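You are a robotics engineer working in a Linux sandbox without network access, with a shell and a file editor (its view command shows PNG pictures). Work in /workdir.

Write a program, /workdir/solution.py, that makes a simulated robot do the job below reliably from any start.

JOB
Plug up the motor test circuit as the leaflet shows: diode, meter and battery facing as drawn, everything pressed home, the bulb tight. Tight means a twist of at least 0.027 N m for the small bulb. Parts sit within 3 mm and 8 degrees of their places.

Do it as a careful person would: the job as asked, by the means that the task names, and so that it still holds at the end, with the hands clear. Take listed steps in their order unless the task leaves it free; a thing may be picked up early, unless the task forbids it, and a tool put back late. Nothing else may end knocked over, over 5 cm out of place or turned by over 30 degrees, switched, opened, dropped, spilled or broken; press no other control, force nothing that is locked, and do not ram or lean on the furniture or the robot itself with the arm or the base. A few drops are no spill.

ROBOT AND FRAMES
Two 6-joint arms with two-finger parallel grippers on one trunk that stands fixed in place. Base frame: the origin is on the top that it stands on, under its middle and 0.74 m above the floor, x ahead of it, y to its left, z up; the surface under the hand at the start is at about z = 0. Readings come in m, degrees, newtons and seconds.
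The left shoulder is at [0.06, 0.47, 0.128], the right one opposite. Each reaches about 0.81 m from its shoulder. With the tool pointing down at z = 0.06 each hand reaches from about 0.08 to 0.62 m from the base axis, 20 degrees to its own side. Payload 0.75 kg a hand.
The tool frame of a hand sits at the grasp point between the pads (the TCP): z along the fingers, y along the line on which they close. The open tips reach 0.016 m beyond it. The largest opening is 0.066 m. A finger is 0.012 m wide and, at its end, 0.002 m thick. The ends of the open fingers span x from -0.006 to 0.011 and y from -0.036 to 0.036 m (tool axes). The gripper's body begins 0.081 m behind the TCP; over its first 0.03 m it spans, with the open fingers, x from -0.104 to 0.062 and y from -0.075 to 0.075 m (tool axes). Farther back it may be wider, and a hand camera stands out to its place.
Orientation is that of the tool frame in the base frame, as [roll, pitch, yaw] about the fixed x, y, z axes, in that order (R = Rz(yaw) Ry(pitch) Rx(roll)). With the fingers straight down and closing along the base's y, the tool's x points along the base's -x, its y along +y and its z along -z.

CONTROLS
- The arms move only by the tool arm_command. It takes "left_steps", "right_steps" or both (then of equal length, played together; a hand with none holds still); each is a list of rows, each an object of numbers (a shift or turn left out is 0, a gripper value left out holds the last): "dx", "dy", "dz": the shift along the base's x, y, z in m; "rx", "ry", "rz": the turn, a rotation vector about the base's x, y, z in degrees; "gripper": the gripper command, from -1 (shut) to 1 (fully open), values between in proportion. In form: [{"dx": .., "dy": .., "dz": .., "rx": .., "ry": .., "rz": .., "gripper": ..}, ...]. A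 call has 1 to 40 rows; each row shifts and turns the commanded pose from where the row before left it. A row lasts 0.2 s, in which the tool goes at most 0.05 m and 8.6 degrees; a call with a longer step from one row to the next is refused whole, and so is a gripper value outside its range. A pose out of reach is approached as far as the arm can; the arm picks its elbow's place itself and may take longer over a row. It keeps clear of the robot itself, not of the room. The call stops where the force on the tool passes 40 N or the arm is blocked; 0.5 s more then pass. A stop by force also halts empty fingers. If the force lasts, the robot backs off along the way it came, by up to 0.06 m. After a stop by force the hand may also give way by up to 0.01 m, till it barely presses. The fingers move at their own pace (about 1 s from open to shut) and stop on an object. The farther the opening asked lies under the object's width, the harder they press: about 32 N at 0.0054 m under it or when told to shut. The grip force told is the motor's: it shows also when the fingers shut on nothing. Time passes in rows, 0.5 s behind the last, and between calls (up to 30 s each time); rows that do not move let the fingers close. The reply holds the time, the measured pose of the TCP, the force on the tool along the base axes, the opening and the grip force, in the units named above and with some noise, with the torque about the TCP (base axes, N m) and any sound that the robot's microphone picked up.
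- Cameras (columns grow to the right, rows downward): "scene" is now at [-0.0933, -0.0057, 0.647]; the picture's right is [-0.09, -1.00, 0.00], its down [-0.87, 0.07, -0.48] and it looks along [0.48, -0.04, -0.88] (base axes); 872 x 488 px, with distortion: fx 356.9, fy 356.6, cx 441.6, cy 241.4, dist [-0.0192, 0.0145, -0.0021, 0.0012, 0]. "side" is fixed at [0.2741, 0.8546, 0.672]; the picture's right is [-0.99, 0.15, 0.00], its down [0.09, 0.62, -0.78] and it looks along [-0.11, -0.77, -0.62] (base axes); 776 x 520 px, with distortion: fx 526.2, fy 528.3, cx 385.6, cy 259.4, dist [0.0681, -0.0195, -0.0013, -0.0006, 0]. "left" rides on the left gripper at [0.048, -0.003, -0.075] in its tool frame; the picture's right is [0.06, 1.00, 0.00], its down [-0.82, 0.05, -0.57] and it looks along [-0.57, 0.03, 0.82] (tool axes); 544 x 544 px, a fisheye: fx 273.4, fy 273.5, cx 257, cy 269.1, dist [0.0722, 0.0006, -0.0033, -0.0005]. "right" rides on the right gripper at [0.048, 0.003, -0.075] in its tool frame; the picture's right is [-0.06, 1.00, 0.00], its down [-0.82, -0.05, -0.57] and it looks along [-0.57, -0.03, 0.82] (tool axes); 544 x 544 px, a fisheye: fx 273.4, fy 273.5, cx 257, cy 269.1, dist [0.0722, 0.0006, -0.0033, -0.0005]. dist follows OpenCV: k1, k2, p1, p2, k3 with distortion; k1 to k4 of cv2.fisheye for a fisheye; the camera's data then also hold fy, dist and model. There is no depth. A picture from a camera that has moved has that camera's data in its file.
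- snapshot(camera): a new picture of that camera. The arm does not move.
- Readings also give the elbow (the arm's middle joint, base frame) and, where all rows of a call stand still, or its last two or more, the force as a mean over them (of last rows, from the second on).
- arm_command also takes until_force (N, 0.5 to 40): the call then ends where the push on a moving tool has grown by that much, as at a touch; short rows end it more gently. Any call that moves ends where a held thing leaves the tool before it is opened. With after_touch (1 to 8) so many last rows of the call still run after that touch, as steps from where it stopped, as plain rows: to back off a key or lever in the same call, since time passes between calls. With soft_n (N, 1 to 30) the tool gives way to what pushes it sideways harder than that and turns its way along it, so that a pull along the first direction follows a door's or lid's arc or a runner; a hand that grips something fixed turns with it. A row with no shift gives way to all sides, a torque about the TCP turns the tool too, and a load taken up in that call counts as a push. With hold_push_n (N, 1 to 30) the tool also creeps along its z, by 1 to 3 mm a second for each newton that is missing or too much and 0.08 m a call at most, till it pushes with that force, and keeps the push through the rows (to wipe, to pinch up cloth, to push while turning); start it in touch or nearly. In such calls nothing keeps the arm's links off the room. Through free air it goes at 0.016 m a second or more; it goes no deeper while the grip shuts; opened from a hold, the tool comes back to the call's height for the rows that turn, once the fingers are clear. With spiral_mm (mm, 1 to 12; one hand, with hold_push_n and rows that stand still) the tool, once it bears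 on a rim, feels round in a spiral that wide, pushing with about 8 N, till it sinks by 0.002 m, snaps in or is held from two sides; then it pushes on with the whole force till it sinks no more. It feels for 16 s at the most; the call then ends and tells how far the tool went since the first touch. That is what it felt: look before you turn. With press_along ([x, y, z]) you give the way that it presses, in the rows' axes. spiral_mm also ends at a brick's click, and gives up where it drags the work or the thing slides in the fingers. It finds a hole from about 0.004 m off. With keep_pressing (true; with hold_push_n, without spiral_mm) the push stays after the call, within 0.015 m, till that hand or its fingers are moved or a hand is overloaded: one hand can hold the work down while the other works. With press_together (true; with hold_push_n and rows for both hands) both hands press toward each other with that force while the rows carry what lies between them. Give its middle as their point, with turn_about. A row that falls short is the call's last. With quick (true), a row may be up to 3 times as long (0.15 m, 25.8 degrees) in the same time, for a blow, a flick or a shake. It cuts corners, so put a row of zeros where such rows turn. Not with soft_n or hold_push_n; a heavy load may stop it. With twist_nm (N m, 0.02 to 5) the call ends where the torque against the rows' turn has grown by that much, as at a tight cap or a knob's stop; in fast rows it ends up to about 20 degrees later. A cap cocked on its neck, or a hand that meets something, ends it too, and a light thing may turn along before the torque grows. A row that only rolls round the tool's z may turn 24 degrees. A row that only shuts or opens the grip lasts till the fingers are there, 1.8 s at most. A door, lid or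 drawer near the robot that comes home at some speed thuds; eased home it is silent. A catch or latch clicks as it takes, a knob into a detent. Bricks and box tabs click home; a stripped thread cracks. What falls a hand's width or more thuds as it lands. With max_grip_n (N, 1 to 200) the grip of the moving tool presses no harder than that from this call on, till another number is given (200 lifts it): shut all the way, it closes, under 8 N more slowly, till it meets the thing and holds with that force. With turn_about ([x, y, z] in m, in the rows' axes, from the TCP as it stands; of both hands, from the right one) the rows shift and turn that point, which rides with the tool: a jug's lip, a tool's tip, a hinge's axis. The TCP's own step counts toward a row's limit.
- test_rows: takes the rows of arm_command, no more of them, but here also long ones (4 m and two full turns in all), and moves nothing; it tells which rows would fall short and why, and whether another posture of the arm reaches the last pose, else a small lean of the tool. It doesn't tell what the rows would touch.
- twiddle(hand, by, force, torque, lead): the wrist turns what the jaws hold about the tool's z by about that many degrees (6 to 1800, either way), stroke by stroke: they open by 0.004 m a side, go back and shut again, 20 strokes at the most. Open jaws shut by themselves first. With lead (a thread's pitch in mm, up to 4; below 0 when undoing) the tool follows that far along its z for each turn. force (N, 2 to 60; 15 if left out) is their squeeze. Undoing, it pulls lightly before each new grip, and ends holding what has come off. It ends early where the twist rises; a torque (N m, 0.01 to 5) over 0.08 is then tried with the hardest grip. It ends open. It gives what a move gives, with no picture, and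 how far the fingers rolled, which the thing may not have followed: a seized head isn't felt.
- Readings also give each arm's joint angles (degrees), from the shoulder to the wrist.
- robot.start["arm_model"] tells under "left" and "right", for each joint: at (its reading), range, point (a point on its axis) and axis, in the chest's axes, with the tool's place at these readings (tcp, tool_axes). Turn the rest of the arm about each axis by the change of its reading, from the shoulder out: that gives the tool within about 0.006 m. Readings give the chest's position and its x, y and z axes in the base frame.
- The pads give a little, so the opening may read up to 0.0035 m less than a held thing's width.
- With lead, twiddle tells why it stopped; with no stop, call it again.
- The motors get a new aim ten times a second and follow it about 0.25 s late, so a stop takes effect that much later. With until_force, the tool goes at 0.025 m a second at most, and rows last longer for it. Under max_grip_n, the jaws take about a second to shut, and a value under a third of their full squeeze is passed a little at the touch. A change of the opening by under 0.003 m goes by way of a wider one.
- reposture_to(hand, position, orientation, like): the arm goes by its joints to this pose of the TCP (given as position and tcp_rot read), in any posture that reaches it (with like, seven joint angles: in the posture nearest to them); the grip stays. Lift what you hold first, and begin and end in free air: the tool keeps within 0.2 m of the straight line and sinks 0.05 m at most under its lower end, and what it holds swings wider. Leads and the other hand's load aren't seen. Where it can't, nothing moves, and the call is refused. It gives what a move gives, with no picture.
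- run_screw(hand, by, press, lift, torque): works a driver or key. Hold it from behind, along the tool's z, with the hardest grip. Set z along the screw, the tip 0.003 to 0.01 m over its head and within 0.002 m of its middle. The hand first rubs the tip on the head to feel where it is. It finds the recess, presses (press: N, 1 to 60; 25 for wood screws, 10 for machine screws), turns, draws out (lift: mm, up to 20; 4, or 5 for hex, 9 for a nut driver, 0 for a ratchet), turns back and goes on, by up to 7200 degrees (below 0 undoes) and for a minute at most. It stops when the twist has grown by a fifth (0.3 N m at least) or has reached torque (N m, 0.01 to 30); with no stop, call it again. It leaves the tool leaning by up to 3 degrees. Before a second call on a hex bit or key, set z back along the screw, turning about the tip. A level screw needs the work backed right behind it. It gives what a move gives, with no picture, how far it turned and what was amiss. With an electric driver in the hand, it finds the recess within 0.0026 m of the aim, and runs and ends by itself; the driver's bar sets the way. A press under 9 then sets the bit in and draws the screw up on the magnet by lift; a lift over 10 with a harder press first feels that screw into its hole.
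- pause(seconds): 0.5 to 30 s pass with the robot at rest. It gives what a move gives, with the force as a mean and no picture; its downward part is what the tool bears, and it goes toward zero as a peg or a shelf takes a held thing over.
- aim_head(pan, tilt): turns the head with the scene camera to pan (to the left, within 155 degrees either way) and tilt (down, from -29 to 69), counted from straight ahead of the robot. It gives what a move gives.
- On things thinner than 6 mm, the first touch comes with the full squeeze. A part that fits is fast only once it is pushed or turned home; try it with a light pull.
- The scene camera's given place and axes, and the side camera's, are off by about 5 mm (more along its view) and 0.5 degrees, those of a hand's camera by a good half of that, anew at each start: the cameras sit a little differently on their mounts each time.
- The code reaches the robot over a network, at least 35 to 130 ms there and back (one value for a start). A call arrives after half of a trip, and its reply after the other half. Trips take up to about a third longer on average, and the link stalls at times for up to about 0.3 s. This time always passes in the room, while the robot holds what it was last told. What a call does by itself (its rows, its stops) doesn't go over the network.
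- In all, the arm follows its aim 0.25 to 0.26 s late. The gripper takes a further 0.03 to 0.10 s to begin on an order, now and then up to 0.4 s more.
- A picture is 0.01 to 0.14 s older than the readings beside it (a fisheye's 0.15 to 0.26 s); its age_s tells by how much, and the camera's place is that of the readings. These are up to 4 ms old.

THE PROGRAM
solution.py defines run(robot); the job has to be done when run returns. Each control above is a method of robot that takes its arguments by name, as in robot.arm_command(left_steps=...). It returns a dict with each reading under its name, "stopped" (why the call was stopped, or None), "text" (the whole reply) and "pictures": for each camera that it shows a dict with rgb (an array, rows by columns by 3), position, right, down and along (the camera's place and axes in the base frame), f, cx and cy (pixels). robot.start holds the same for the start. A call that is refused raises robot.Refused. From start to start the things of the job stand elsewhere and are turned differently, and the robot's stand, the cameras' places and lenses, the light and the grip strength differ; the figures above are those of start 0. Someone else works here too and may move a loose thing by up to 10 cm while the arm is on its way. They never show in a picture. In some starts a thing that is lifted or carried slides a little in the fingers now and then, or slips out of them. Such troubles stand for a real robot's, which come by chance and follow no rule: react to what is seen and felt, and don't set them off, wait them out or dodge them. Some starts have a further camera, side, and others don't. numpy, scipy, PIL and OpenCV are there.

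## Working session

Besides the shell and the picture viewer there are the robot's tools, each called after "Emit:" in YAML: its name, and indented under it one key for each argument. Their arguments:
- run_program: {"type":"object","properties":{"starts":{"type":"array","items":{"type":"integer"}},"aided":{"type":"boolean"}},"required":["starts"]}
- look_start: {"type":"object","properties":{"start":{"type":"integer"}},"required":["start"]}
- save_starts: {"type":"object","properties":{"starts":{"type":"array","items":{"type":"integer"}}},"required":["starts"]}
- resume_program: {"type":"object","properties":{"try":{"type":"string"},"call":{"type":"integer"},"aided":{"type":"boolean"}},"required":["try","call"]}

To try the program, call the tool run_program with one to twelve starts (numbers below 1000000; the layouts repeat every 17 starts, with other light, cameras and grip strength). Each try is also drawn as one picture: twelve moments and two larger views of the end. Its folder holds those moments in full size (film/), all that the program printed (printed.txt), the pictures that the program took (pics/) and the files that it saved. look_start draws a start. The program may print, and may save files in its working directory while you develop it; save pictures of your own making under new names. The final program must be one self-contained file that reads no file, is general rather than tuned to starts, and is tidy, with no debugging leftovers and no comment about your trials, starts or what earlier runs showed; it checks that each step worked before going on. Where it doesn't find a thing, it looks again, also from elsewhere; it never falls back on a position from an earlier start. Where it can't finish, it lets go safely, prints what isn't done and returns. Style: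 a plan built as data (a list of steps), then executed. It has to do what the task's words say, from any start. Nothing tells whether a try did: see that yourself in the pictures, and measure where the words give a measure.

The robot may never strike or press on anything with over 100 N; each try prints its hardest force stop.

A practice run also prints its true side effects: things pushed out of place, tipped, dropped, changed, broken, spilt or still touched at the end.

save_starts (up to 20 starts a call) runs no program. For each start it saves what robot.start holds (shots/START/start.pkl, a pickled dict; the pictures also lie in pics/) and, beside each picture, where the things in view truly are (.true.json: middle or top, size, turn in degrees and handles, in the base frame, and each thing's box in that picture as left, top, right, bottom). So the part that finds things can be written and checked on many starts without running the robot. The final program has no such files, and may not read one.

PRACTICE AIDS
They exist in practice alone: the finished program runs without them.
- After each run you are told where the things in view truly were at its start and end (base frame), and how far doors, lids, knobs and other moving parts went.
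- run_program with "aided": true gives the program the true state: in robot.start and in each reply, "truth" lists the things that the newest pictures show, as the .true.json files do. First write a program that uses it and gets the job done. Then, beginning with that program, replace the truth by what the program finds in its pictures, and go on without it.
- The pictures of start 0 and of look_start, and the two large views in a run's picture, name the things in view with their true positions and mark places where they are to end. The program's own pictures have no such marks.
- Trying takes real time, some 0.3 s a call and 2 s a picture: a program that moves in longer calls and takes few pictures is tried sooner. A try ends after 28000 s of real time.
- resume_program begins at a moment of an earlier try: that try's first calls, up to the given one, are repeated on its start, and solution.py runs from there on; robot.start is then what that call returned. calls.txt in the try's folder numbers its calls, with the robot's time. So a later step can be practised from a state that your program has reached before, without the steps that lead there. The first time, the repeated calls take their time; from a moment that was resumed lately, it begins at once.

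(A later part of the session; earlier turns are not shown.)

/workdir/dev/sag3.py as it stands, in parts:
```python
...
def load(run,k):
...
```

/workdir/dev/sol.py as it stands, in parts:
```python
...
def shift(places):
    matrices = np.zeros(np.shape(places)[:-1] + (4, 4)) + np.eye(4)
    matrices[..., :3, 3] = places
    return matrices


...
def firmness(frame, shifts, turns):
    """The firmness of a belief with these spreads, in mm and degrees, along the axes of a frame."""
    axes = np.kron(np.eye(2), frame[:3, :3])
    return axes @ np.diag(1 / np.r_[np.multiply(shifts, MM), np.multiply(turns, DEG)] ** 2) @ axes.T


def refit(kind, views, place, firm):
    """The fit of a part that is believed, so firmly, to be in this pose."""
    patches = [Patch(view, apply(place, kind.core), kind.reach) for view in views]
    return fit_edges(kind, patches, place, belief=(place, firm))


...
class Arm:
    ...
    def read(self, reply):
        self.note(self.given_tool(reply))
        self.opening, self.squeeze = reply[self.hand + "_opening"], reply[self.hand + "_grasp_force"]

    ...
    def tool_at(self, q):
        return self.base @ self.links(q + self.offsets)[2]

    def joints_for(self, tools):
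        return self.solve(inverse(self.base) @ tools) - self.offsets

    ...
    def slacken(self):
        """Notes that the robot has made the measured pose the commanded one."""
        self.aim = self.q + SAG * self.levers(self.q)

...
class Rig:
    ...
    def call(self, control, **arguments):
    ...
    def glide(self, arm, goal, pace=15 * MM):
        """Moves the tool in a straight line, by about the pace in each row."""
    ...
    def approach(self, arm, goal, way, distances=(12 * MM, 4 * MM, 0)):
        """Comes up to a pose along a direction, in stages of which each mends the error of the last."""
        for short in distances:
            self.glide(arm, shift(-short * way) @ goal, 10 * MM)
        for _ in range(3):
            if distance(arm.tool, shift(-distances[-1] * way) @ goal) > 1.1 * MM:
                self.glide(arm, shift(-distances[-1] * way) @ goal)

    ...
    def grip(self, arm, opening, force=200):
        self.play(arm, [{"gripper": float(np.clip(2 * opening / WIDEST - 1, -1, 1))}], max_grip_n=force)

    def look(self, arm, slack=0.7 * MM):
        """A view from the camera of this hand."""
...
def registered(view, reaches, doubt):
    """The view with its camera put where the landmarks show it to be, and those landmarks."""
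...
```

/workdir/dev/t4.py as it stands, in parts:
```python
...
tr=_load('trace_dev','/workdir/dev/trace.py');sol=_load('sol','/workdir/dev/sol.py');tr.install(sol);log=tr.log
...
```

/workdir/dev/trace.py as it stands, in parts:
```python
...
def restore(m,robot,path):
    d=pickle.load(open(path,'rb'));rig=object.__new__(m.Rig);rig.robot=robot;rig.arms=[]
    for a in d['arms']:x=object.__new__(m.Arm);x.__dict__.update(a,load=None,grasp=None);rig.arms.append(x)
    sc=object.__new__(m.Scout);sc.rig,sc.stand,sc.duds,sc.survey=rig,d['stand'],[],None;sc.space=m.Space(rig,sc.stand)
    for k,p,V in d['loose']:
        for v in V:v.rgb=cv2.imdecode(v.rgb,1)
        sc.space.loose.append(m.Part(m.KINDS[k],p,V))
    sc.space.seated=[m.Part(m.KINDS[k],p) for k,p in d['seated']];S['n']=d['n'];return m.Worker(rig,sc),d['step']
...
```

```bash
cd /workdir; sed -n 176,181p runs/013_start1/calls.txt | cut -c1-150; awk '/===== bulb holder/{p=1} p' runs/013_start2/trace.txt | cut -c1-420 | sed -n 41,52p
cat > solution.py <<'E'
def run(robot):
    def show(tag,r):
        t=robot.snapshot(camera='scene').get('truth') or r.get('truth') or []
        print(tag,r.get('fingers rolled'),r.get('strokes'),r['stopped'],r.get('heard'),'pos',r['left_position'],r['left_tcp_rot'][2],'F',r['left_force'],'T',r['left_wrist_torque'],[(x['centre'],x['yaw'],x['tilt']) for x in t if x['name']=='small bulb'])
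    show('start',robot.start)
    for tq in(0.04,0.04,0.04,0.06,0.06,0.08,0.08,0.15,0.3,0.6):
        r=robot.twiddle(hand='left',by=720,force=12,torque=tq,lead=1.8);show(tq,r)
E
```

```text
176 304.4 s arm_command
177 305.2 s arm_command
178 313.6 s arm_command
179 329.0 s twiddle
180 330.4 s arm_command
181 332.1 s arm_command
188 335.8   glide right 1 err [-0.3  0.2  1.3] [ 0.2 -0.2  0.4] dq [-0.04, 0.09, -0.31, -0.26, 0.34, 0.12]
189 336.6   glide right 1 err [0.4 0.5 0.8] [ 0.  -0.4  0.1] dq [-0.01, 0.04, -0.28, -0.17, -0.02, -0.09]
190 336.6  refit #29 bulb holder moved [-0.5  0.1  0. ] [0.5 0.1 0.3] score 162 share 0.84 len 115
191 338.3   glide right 14 err [-0.3 -0.9 -1.2] [-0.4  0.3 -0.3] dq [-0.02, -0.32, 0.46, 0.06, -0.46, 0.14]
192 339.5   glide right 8 err [-0.5  0.2  1.3] [ 0.  -0.4  0.1] dq [0.03, -0.15, -0.12, -0.18, -0.05, -0.11]
193 340.3   glide right 3 err [ 0.3 -0.1  0.1] [0.1 0.1 0.2] dq [-0.1, 0.17, -0.15, -0.13, 0.29, 0.12]
194 341.4   grip right 0.0 -> 18.7 33.1 moved [ 0.1  0.1 -0. ] [1.6 0.9 0.9]
195 342.4   grip left 46.0 -> 45.8 0.0 moved [-0.1  0.2  0. ] [-0.   0.1 -0. ]
196 344.2   glide left 55 err [-0.1  0.6  1.7] [-0.2 -0.2 -0.1] dq [-0.08, -0.18, 0.03, 0.2, 0.11, -0.3]
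197 344.2  inhand #30 bulb holder moved(tool) [1.2 0.2 1.3] [-0.   0.1 -0.1] score 151 share 0.85 len 114
198 348.9    ! arm_command ['right hand out of reach, approached as far as the arm can: row 19 (row 19: the arm would meet the other arm; short by 0.006 m and 4.0 degrees)']
198 348.9 SETBACK the right arm was stopped: out of reach
```

Emit:
resume_program:
  try: "013_start1"
  call: 178
  aided: true

```text
start 1: the program ran to its end; ended at 482 s after 21 calls; force stops 0; side effects: none; picture: runs/014_start1/film.png
truly, at the start (base frame, m): link plug middle [0.14, 0.347, 0.007], turned 3.0 degrees; current meter middle [0.332, 0.339, 0.019], turned 132.0 degrees; bulb holder middle [0.224, 0.361, 0.01], turned 49.0 degrees; link plug middle [0.234, 0.144, 0.019], turned 59.0 degrees; fuse plug middle [0.208, 0.195, 0.022], turned -72.0 degrees; battery plug middle [0.407, 0.341, 0.022], turned -96.0 degrees; diode plug middle [0.39, -0.467, 0.018], turned 18.0 degrees; link plug middle [0.23, -0.448, 0.018], turned -14.0 degrees; resistor plug middle [0.213, -0.223, 0.022], turned -177.0 degrees; motor plug middle [0.275, -0.345, 0.028], turned -18.0 degrees; link plug middle [0.128, -0.183, 0.019], turned 51.0 degrees; speed control middle [0.458, -0.418, 0.02], turned -106.0 degrees; small bulb middle [0.401, 0.237, 0.026], turned 48.0 degrees; control knob middle [0.148, 0.163, 0.02], turned 121.0 degrees; test propeller middle [0.174, -0.32, 0.027], turned -90.0 degrees; motor test board middle [0.29, -0.05, 0.024], turned -90.0 degrees
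truly, at the end (base frame, m): link plug middle [0.14, 0.347, 0.007], turned 3.0 degrees; current meter middle [0.332, 0.339, 0.019], turned 132.0 degrees; bulb holder middle [0.29, -0.015, 0.042], turned -90.0 degrees; link plug middle [0.234, 0.144, 0.019], turned 59.0 degrees; fuse plug middle [0.208, 0.195, 0.022], turned -72.0 degrees; battery plug middle [0.406, 0.341, 0.021], turned -96.0 degrees; diode plug middle [0.39, -0.467, 0.018], turned 18.0 degrees; link plug middle [0.23, -0.448, 0.018], turned -14.0 degrees; resistor plug middle [0.213, -0.223, 0.022], turned -177.0 degrees; motor plug middle [0.275, -0.345, 0.028], turned -18.0 degrees; link plug middle [0.128, -0.183, 0.019], turned 51.0 degrees; speed control middle [0.458, -0.418, 0.02], turned -106.0 degrees; small bulb middle [0.29, -0.016, 0.07], turned -155.0 degrees; control knob middle [0.148, 0.163, 0.02], turned 121.0 degrees; test propeller middle [0.174, -0.32, 0.027], turned -90.0 degrees; motor test board middle [0.29, -0.051, 0.024], turned -90.0 degrees
start None None stopped in row 1 (left hand): it sank and bears again, or is held from two sides; the commanded pose is now the measured one None pos [0.2915, -0.0157, 0.081] -179.7 F [2.4, -5.7, 4.3] T [-0.08, -0.13, 0.01] [([0.291, -0.016, 0.071], 100.0, 2)]
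0.04 57.0 2 the twist at the wrist rose to the torque asked for None pos [0.2908, -0.0143, 0.0784] -177.3 F [3.0, -6.6, 1.7] T [0.22, 0.05, 0.0] [([0.29, -0.015, 0.071], 42.0, 0)]
0.04 62.0 2 the twist at the wrist rose to the torque asked for None pos [0.2905, -0.0135, 0.0766] 96.4 F [3.2, -7.2, 1.5] T [0.2, 0.0, -0.03] [([0.29, -0.013, 0.071], -20.0, 2)]
0.04 131.0 5 the twist at the wrist rose to the torque asked for None pos [0.2877, -0.0124, 0.0742] -60.6 F [2.0, -2.9, -0.1] T [-0.01, -0.07, -0.05] [([0.29, -0.014, 0.07], -151.0, 1)]
0.06 1.0 3 the force on the tool changed by as much as was asked; the commanded pose is now the measured one None pos [0.2843, -0.012, 0.0962] -60.6 F [-6.9, 15.4, -4.9] T [-0.36, -0.1, 0.01] [([0.29, -0.016, 0.07], -155.0, 1)]
0.06 0.0 0 the grip shut on nothing None pos [0.2854, -0.0125, 0.0996] -60.8 F [-0.4, 1.3, 0.3] T [0.06, -0.07, -0.01] [([0.29, -0.016, 0.07], -155.0, 1)]
0.08 0.0 0 the jaws are shut, and hold nothing None pos [0.2854, -0.0125, 0.0996] -60.7 F [-0.6, 0.0, 0.0] T [0.06, -0.06, -0.02] [([0.29, -0.016, 0.07], -155.0, 1)]
0.08 0.0 0 the jaws are shut, and hold nothing None pos [0.2855, -0.0125, 0.0997] -60.7 F [-0.3, 0.0, -0.3] T [0.06, -0.06, -0.02] [([0.29, -0.016, 0.07], -155.0, 1)]
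0.15 0.0 0 the jaws are shut, and hold nothing None pos [0.2855, -0.0125, 0.0997] -60.7 F [-0.7, 0.1, 0.1] T [0.02, -0.06, 0.0] [([0.29, -0.016, 0.07], -155.0, 1)]
0.3 0.0 0 the jaws are shut, and hold nothing None pos [0.2856, -0.0125, 0.0997] -60.7 F [-0.5, 0.4, 0.6] T [0.01, -0.09, 0.0] [([0.29, -0.016, 0.07], -155.0, 1)]
0.6 0.0 0 the jaws are shut, and hold nothing None pos [0.2856, -0.0125, 0.0997] -60.7 F [-0.8, -0.2, -0.2] T [0.06, -0.04, -0.03] [([0.29, -0.016, 0.07], -155.0, 1)]
```

```bash
cd /workdir/dev; ls ../runs/013_start1/c; cat head.txt > t5.py; cat >> t5.py <<'E'
def run(robot):
    w,_=tr.restore(sol,robot,'/workdir/runs/013_start1/c/161.pkl');rig=w.rig;arm=rig.arms[0]
    for a in rig.arms:a.read(robot.start);a.slacken()
    def truth():
        t=robot.snapshot(camera='scene')['truth'];return [(x['centre'],x['yaw'],x['tilt'],x['foot_top_z']) for x in t if x['name']=='small bulb']
    rig.grip(arm,.026);axis=SOCKETS[1,1];log(truth())
    def at(q6,z):
        T=shift(axis*[1,1,0]+z*Z)@DOWN;q=arm.joints_for(T);q[5]=q6*DEG;return arm.tool_at(q)
    for n,force in enumerate((4,4,4,4,4,4,8,12,20,32)):
        q=arm.joints_for(at(0,.088));q[5]=arm.q[5];rig.glide(arm,arm.tool_at(q));rig.glide(arm,at(-60,.088)) if abs(arm.q[5]+60*DEG)<2.5 else (rig.glide(arm,at(30,.088)),rig.glide(arm,at(-60,.088)))
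        v=registered(rig.look(arm),(3*MM,1.5*MM),2*WOBBLE)[0];P=shift(axis+.030*Z);f=sol.refit(BULB,[v],P,firmness(P,(.3,.3,3),(1,1,1)))
        rig.approach(arm,at(-60,.080),-Z,(0,));rig.grip(arm,0,force);out=[]
        for k in range(6):
            r=rig.call('arm_command',left_steps=[{'rz':-15}]*2+[{'dx':0}]*2);out.append('%.2f'%r['left_wrist_torque'][2]+(r.get('heard') or ''))
        arm.aim=arm.q
        log('STROKE',n,force,arm.squeeze,'q6 %.0f'%np.degrees(arm.q[5]),*out,r['left_force'],truth(),'vis z %.1f'%(f.place[2,3]*1000))
        rig.grip(arm,.026)
E
cp t5.py ../solution.py
```

```text
127.pkl
161.pkl
327.pkl
380.pkl
558.pkl
593.pkl
```

Emit:
resume_program:
  try: "013_start1"
  call: 178
  aided: true

```text
start 1: the program crashed; ended at 366 s after 41 calls; force stops 0; side effects: circuit lamp is still touched; picture: runs/015_start1/film.png
truly, at the start (base frame, m): link plug middle [0.14, 0.347, 0.007], turned 3.0 degrees; current meter middle [0.332, 0.339, 0.019], turned 132.0 degrees; bulb holder middle [0.224, 0.361, 0.01], turned 49.0 degrees; link plug middle [0.234, 0.144, 0.019], turned 59.0 degrees; fuse plug middle [0.208, 0.195, 0.022], turned -72.0 degrees; battery plug middle [0.407, 0.341, 0.022], turned -96.0 degrees; diode plug middle [0.39, -0.467, 0.018], turned 18.0 degrees; link plug middle [0.23, -0.448, 0.018], turned -14.0 degrees; resistor plug middle [0.213, -0.223, 0.022], turned -177.0 degrees; motor plug middle [0.275, -0.345, 0.028], turned -18.0 degrees; link plug middle [0.128, -0.183, 0.019], turned 51.0 degrees; speed control middle [0.458, -0.418, 0.02], turned -106.0 degrees; small bulb middle [0.401, 0.237, 0.026], turned 48.0 degrees; control knob middle [0.148, 0.163, 0.02], turned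 121.0 degrees; test propeller middle [0.174, -0.32, 0.027], turned -90.0 degrees; motor test board middle [0.29, -0.05, 0.024], turned -90.0 degrees
truly, at the end (base frame, m): link plug middle [0.14, 0.347, 0.007], turned 3.0 degrees; current meter middle [0.332, 0.339, 0.019], turned 132.0 degrees; bulb holder middle [0.29, -0.014, 0.043], turned -90.0 degrees; link plug middle [0.234, 0.144, 0.019], turned 59.0 degrees; fuse plug middle [0.208, 0.195, 0.022], turned -72.0 degrees; battery plug middle [0.406, 0.341, 0.021], turned -96.0 degrees; diode plug middle [0.39, -0.467, 0.018], turned 18.0 degrees; link plug middle [0.23, -0.448, 0.018], turned -14.0 degrees; resistor plug middle [0.213, -0.223, 0.022], turned -177.0 degrees; motor plug middle [0.275, -0.345, 0.028], turned -18.0 degrees; link plug middle [0.128, -0.183, 0.019], turned 51.0 degrees; speed control middle [0.458, -0.418, 0.02], turned -106.0 degrees; small bulb middle [0.355, -0.062, 0.044], turned 144.0 degrees; control knob middle [0.148, 0.163, 0.02], turned 121.0 degrees; test propeller middle [0.174, -0.32, 0.027], turned -90.0 degrees; motor test board middle [0.29, -0.05, 0.024], turned -90.0 degrees
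Traceback (most recent call last):
  File "solution.py", line 17, in run
    rig.approach(arm,at(-60,.080),-Z,(0,));rig.grip(arm,0,force);out=[]
                                           ~~~~~~~~^^^^^^^^^^^^^
  File "/workdir/dev/trace.py", line 42, in <lambda>
    f=getattr(owner,name);setattr(owner,name,functools.wraps(f)(lambda *a,**k:g(f,*a,**k)))
                                                                              ~^^^^^^^^^^
  File "/workdir/dev/trace.py", line 68, in _
    T={x:x.tool for x in self.arms};f(self,arm,o,*a,**k);log('  grip',arm.hand,'%.1f -> %.1f'%(o*1000,arm.opening*1000),arm.squeeze,'moved',*[(x.tool-T[x])[:3,3]*1000 for x in self.arms])
                                    ~^^^^^^^^^^^^^^^^^^^
  File "/workdir/dev/sol.py", line 1049, in grip
    self.play(arm, [{"gripper": float(np.clip(2 * opening / WIDEST - 1, -1, 1))}], max_grip_n=force)
    ~~~~~~~~~^^^^^^^^^^^^^^^^^^^^^^^^^^^^^^^^^^^^^^^^^^^^^^^^^^^^^^^^^^^^^^^^^^^^^^^^^^^^^^^^^^^^^^^
  File "/workdir/dev/sol.py", line 1005, in play
    raise Setback(f"the {arm.hand} arm was stopped: {reply['stopped'] or 'out of reach'}")
sol.Setback: the left arm was stopped: stopped in row 1 (left hand): the held thing left the tool; the commanded pose is now the measured one
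```

```bash
cd /workdir; cut -c1-330 runs/015_start1/trace.txt | head -50
```

```text
162 315.1   grip left 26.0 -> 26.3 0.1 moved [-0.2 -0.  -0.1] [-0.   0.   0.1]
162 315.1 [([0.29, -0.016, 0.071], 100.0, 1, [0.057, 0.086])]
163 316.0   glide left 7 err [ 0.5 -0.4  5.4] [-0.4 -0.3 -0. ] dq [0.01, -0.5, -0.14, -0.1, 0.1, -0.02]
164 321.2   glide left 5 err [1.5 0.3 0.4] [0.4 0.7 0.1] dq [-0.34, 0.67, -1.28, 0.49, 1.24, -0.33]
165 321.2   registered 9 [ 0.2 -0.9 -0.3]
165 321.2  refit #1 bulb moved [ 0.  -0.2  1.1] [ 0.4  0.2 -0. ] score 123 share 0.99 len 56
166 322.5   glide left 9 err [ 0.3 -2.9  0.4] [ 0.2 -0.2  0.1] dq [0.2, 0.84, -1.59, -0.26, 0.89, 0.29]
167 323.3   glide left 3 err [ 0.1 -0.3 -3.8] [0.2 0.1 0.1] dq [-0.0, 0.4, 0.02, 0.02, -0.2, 0.05]
168 324.1   glide left 4 err [-0.1  0.3  0.9] [-0.2 -0.1  0.1] dq [-0.0, -0.32, 0.42, -0.01, -0.32, 0.06]
169 325.6   grip left 0.0 -> 14.6 3.3 moved [0.6 0.7 0.5] [-0.1 -0.  -0. ]
173 330.7    ! arm_command ['left hand out of reach, approached as far as the arm can: row 2 (row 2: joint 6 at its end (1 is at the shoulder); short by 0.001 m and 6.0 degrees)']
174 331.4    ! arm_command ['left hand out of reach, approached as far as the arm can: row 1 (row 1: joint 6 at its end (1 is at the shoulder); short by 0.001 m and 15.0 degrees)']
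175 332.2    ! arm_command ['left hand out of reach, approached as far as the arm can: row 1 (row 1: joint 6 at its end (1 is at the shoulder); short by 0.001 m and 15.0 degrees)']
175 332.2 STROKE 0 4 3.3 q6 -175 0.04 0.07 0.00 0.05 -0.02 0.01 [-10.5, 21.8, -4.7] [([0.286, -0.01, 0.091], -14.0, 4, [0.077, 0.106])] vis z 67.1
176 333.7   grip left 26.0 -> 25.6 0.0 moved [-0.2 -0.2  0. ] [ 0. -0.  0.]
177 334.8   glide left 14 err [ -1.    0.6 -11.1] [ 0.9  0.5 -0.4] dq [0.05, 1.05, 0.26, 0.04, -0.25, -0.33]
178 339.8   glide left 11 err [2.1 0.2 3.9] [-0.2 -0.2  0.3] dq [-0.16, -0.17, -0.45, -0.15, 0.35, 0.12]
179 339.8   registered 9 [-0.  -0.4 -0.4]
179 339.8  refit #2 bulb moved [-0.1  0.1 -1. ] [ 0.2  0.2 -0. ] score -67 share 0.31 len 55
180 341.4   glide left 12 err [-1.4 -2.7  2.8] [-0.3 -0.  -0.1] dq [0.23, 0.14, -0.79, 0.08, 0.37, 0.08]
181 342.1   glide left 4 err [ 0.1 -0.5 -1.5] [ 0.  -0.1 -0.1] dq [0.06, 0.13, 0.06, -0.13, -0.23, -0.06]
182 342.9   glide left 2 err [0.7 0.2 1.7] [-0.   0.1  0.1] dq [-0.13, 0.01, -0.34, 0.14, 0.36, -0.09]
183 343.6   glide left 2 err [-0.7 -0.3  0.2] [ 0.1 -0.1 -0. ] dq [0.11, 0.01, -0.06, -0.08, 0.09, 0.08]
184 345.9   grip left 0.0 -> 13.1 4.2 moved [ 0.6  1.6 -1.4] [0. 0. 0.]
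185 347.7    ! arm_command ['stopped in row 4 (left hand): the held thing left the tool; the commanded pose is now the measured one']
188 351.4    ! arm_command ['left hand out of reach, approached as far as the arm can: row 2 (row 2: joint 6 at its end (1 is at the shoulder); short by 0.001 m and 5.0 degrees)']
189 352.1    ! arm_command ['left hand out of reach, approached as far as the arm can: row 1 (row 1: joint 6 at its end (1 is at the shoulder); short by 0.001 m and 15.0 degrees)']
190 352.9    ! arm_command ['left hand out of reach, approached as far as the arm can: row 1 (row 1: joint 6 at its end (1 is at the shoulder); short by 0.001 m and 15.0 degrees)']
190 352.9 STROKE 1 4 2.0 q6 -175 0.01 0.04 0.02 0.06 0.04 0.04 [-9.7, 21.7, -4.6] [([0.355, -0.062, 0.044], 144.0, 90, [0.033, 0.054])] vis z 65.0
191 354.9   grip left 26.0 -> 26.0 0.1 moved [-0.8 -0.1 -0. ] [0. 0. 0.]
192 355.7   glide left 3 err [-1.5 -0.1 -8.8] [ 1.1  0.4 -0.3] dq [0.2, 1.19, -0.43, -0.15, 0.42, -0.13]
193 360.7   glide left 9 err [ 1.6  1.2 -4. ] [ 0.4 -0.1  0.1] dq [-0.1, 0.28, 0.28, -0.29, -0.28, -0.0]
194 360.7   registered 9 [ 0.6 -1.  -0.3]
194 360.7  refit #3 bulb moved [-0.1  0.1 -0.8] [ 0.   0.1 -0. ] score -80 share 0.27 len 56
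195 361.6   glide left 5 err [ 0.6 -2.2  4.4] [-0.4 -0.2  0.1] dq [0.06, 0.04, -0.91, -0.02, 0.42, 0.12]
196 362.4   glide left 5 err [ 0.3 -0.8  2.4] [-0.3  0.1  0.1] dq [-0.07, -0.07, -0.33, 0.22, 0.16, -0.04]
197 363.1   glide left 3 err [-0.3  1.1 -2.2] [ 0.2 -0.   0.1] dq [0.02, -0.05, 0.53, -0.12, -0.29, 0.1]
198 363.9   glide left 3 err [-0.   0.1 -0.9] [0.1 0.2 0.1] dq [-0.04, 0.15, -0.09, 0.11, 0.11, 0.0]
199 366.2    ! arm_command ['stopped in row 1 (left hand): the held thing left the tool; the commanded pose is now the measured one']
199 366.2 SETBACK the left arm was stopped: stopped in row 1 (left hand): the held thing left the tool; the commanded pose is now the measured one
```

```bash
cd /workdir; cat > dev/calls.py <<'E'
import pickle,sys,numpy as np
f=open(f'/workdir/runs/{sys.argv[1]}/calls.pkl','rb');a,b=int(sys.argv[2]),int(sys.argv[3]);n=0;h=sys.argv[4]
while True:
    try:c,k,r=pickle.load(f)
    except EOFError:break
    n+=1
    if a<=n<=b:
        rows=k.get(h+'_steps',[]);tot={x:round(sum(q.get(x,0) for q in rows)*(1000 if x[0]=='d' else 1),1) for x in('dx','dy','dz','rz')}
        print(n,r['time'],c[:6],len(rows),list(tot.values()),np.round(np.array(r[h+'_position'])*1000,1),r[h+'_joint angles'],'F',r[h+'_force'],'Tz',r[h+'_wrist_torque'][2],r[h+'_opening'],r[h+'_grasp_force'],r.get('heard',''))
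E
python3 dev/calls.py 015_start1 1 17 left
```

```text
1 315.1 arm_co 1 [0, 0, 0, 0] [291.3 -15.7  80.9] [64.6, 40.4, 0.0, 56.7, -0.1, 82.7, 64.8] F [2.6, -7.3, 1.4] Tz 0.0 0.0263 0.1 
2 316.0 arm_co 1 [-0.6, 2.6, 27.8, 0.2] [290.4 -13.3  92. ] [64.6, 39.2, 0.0, 56.8, -0.1, 83.6, 64.8] F [3.3, -7.6, -4.9] Tz 0.02 0.0263 0.1 
3 321.2 arm_co 23 [0.4, 0.5, -27.6, -125.0] [291.4 -12.6  87. ] [64.2, 40.4, 0.0, 55.6, 0.4, 84.8, -60.3] F [-5.9, 12.7, -0.2] Tz 0.04 0.0263 0.1 
4 322.5 arm_co 3 [-3.4, -1.8, -12.5, 0.0] [290.2 -15.8  79. ] [64.8, 40.8, 0.0, 56.4, -0.3, 83.1, -59.7] F [1.9, -3.0, 5.3] Tz -0.02 0.0263 0.1 
5 323.3 arm_co 1 [1.8, 2.3, 21.9, -0.1] [290.  -13.1  74.8] [64.5, 40.3, 0.0, 58.1, 0.0, 81.9, -60.0] F [10.1, -24.3, 1.0] Tz 0.04 0.0263 0.0 
6 324.1 arm_co 1 [-0.7, 1.5, 3.7, -0.1] [289.8 -12.5  79.5] [64.5, 39.6, 0.0, 58.4, 0.0, 81.9, -60.0] F [9.8, -21.6, -0.1] Tz -0.01 0.0263 0.0 
7 325.6 arm_co 1 [0, 0, 0, 0] [290.4 -11.8  80. ] [64.4, 39.5, 0.0, 58.5, 0.0, 82.0, -60.3] F [7.1, -16.3, 0.8] Tz 0.01 0.0146 3.3 
8 327.0 arm_co 4 [0, 0, 0, -30] [291.1 -10.7  80.7] [63.8, 39.5, 0.0, 58.4, 1.3, 82.3, -90.7] F [-0.8, 1.5, -1.0] Tz 0.04 0.0146 3.0 
9 328.4 arm_co 4 [0, 0, 0, -30] [289.2 -10.4  90.1] [63.6, 39.5, 0.0, 56.7, 2.3, 84.7, -121.2] F [-6.2, 13.2, -4.2] Tz 0.07 0.0146 3.2 
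10 329.7 arm_co 4 [0, 0, 0, -30] [289.2 -11.2  98.7] [63.5, 40.0, 0.0, 54.0, 2.8, 87.3, -151.5] F [-4.3, 6.5, 1.1] Tz 0.0 0.0146 3.2 
11 330.7 arm_co 4 [0, 0, 0, -30] [289.7 -10.5  99.8] [63.7, 40.8, 0.0, 52.5, 2.2, 89.0, -174.7] F [-10.8, 22.0, -4.3] Tz 0.05 0.0146 3.3 
12 331.4 arm_co 4 [0, 0, 0, -30] [289.4 -10.7 100.1] [63.7, 40.8, 0.0, 52.4, 2.2, 89.1, -174.9] F [-7.5, 14.9, -1.9] Tz -0.02 0.0146 3.3 
13 332.2 arm_co 4 [0, 0, 0, -30] [288.  -11.9 100. ] [63.9, 41.2, 0.0, 51.7, 2.0, 89.6, -175.0] F [-10.5, 21.8, -4.7] Tz 0.01 0.0146 3.3 
14 333.7 arm_co 1 [0, 0, 0, 0] [287.8 -12.1 100. ] [63.9, 41.2, 0.0, 51.7, 2.0, 89.6, -175.0] F [-1.5, 1.0, 0.5] Tz -0.01 0.0256 0.0 
15 334.8 arm_co 3 [1.2, -1.3, -4.4, -0.5] [288.9 -12.2  75.5] [64.6, 40.7, 0.0, 57.2, 0.0, 83.3, -175.3] F [11.8, -24.0, 1.2] Tz -0.03 0.0256 0.2 
16 339.8 arm_co 22 [3.8, -0.8, 15.4, 115.5] [292.  -12.7  90.5] [64.4, 39.5, 0.0, 56.5, -0.2, 83.9, -59.9] F [6.3, -13.8, -1.0] Tz -0.02 0.0256 0.1 
17 341.4 arm_co 4 [-5.1, -1.4, -32.8, -0.9] [288.5 -15.6  81.4] [64.8, 40.0, 0.0, 57.3, 0.0, 82.5, -60.0] F [0.3, 1.3, 5.0] Tz 0.01 0.0256 0.1 
```

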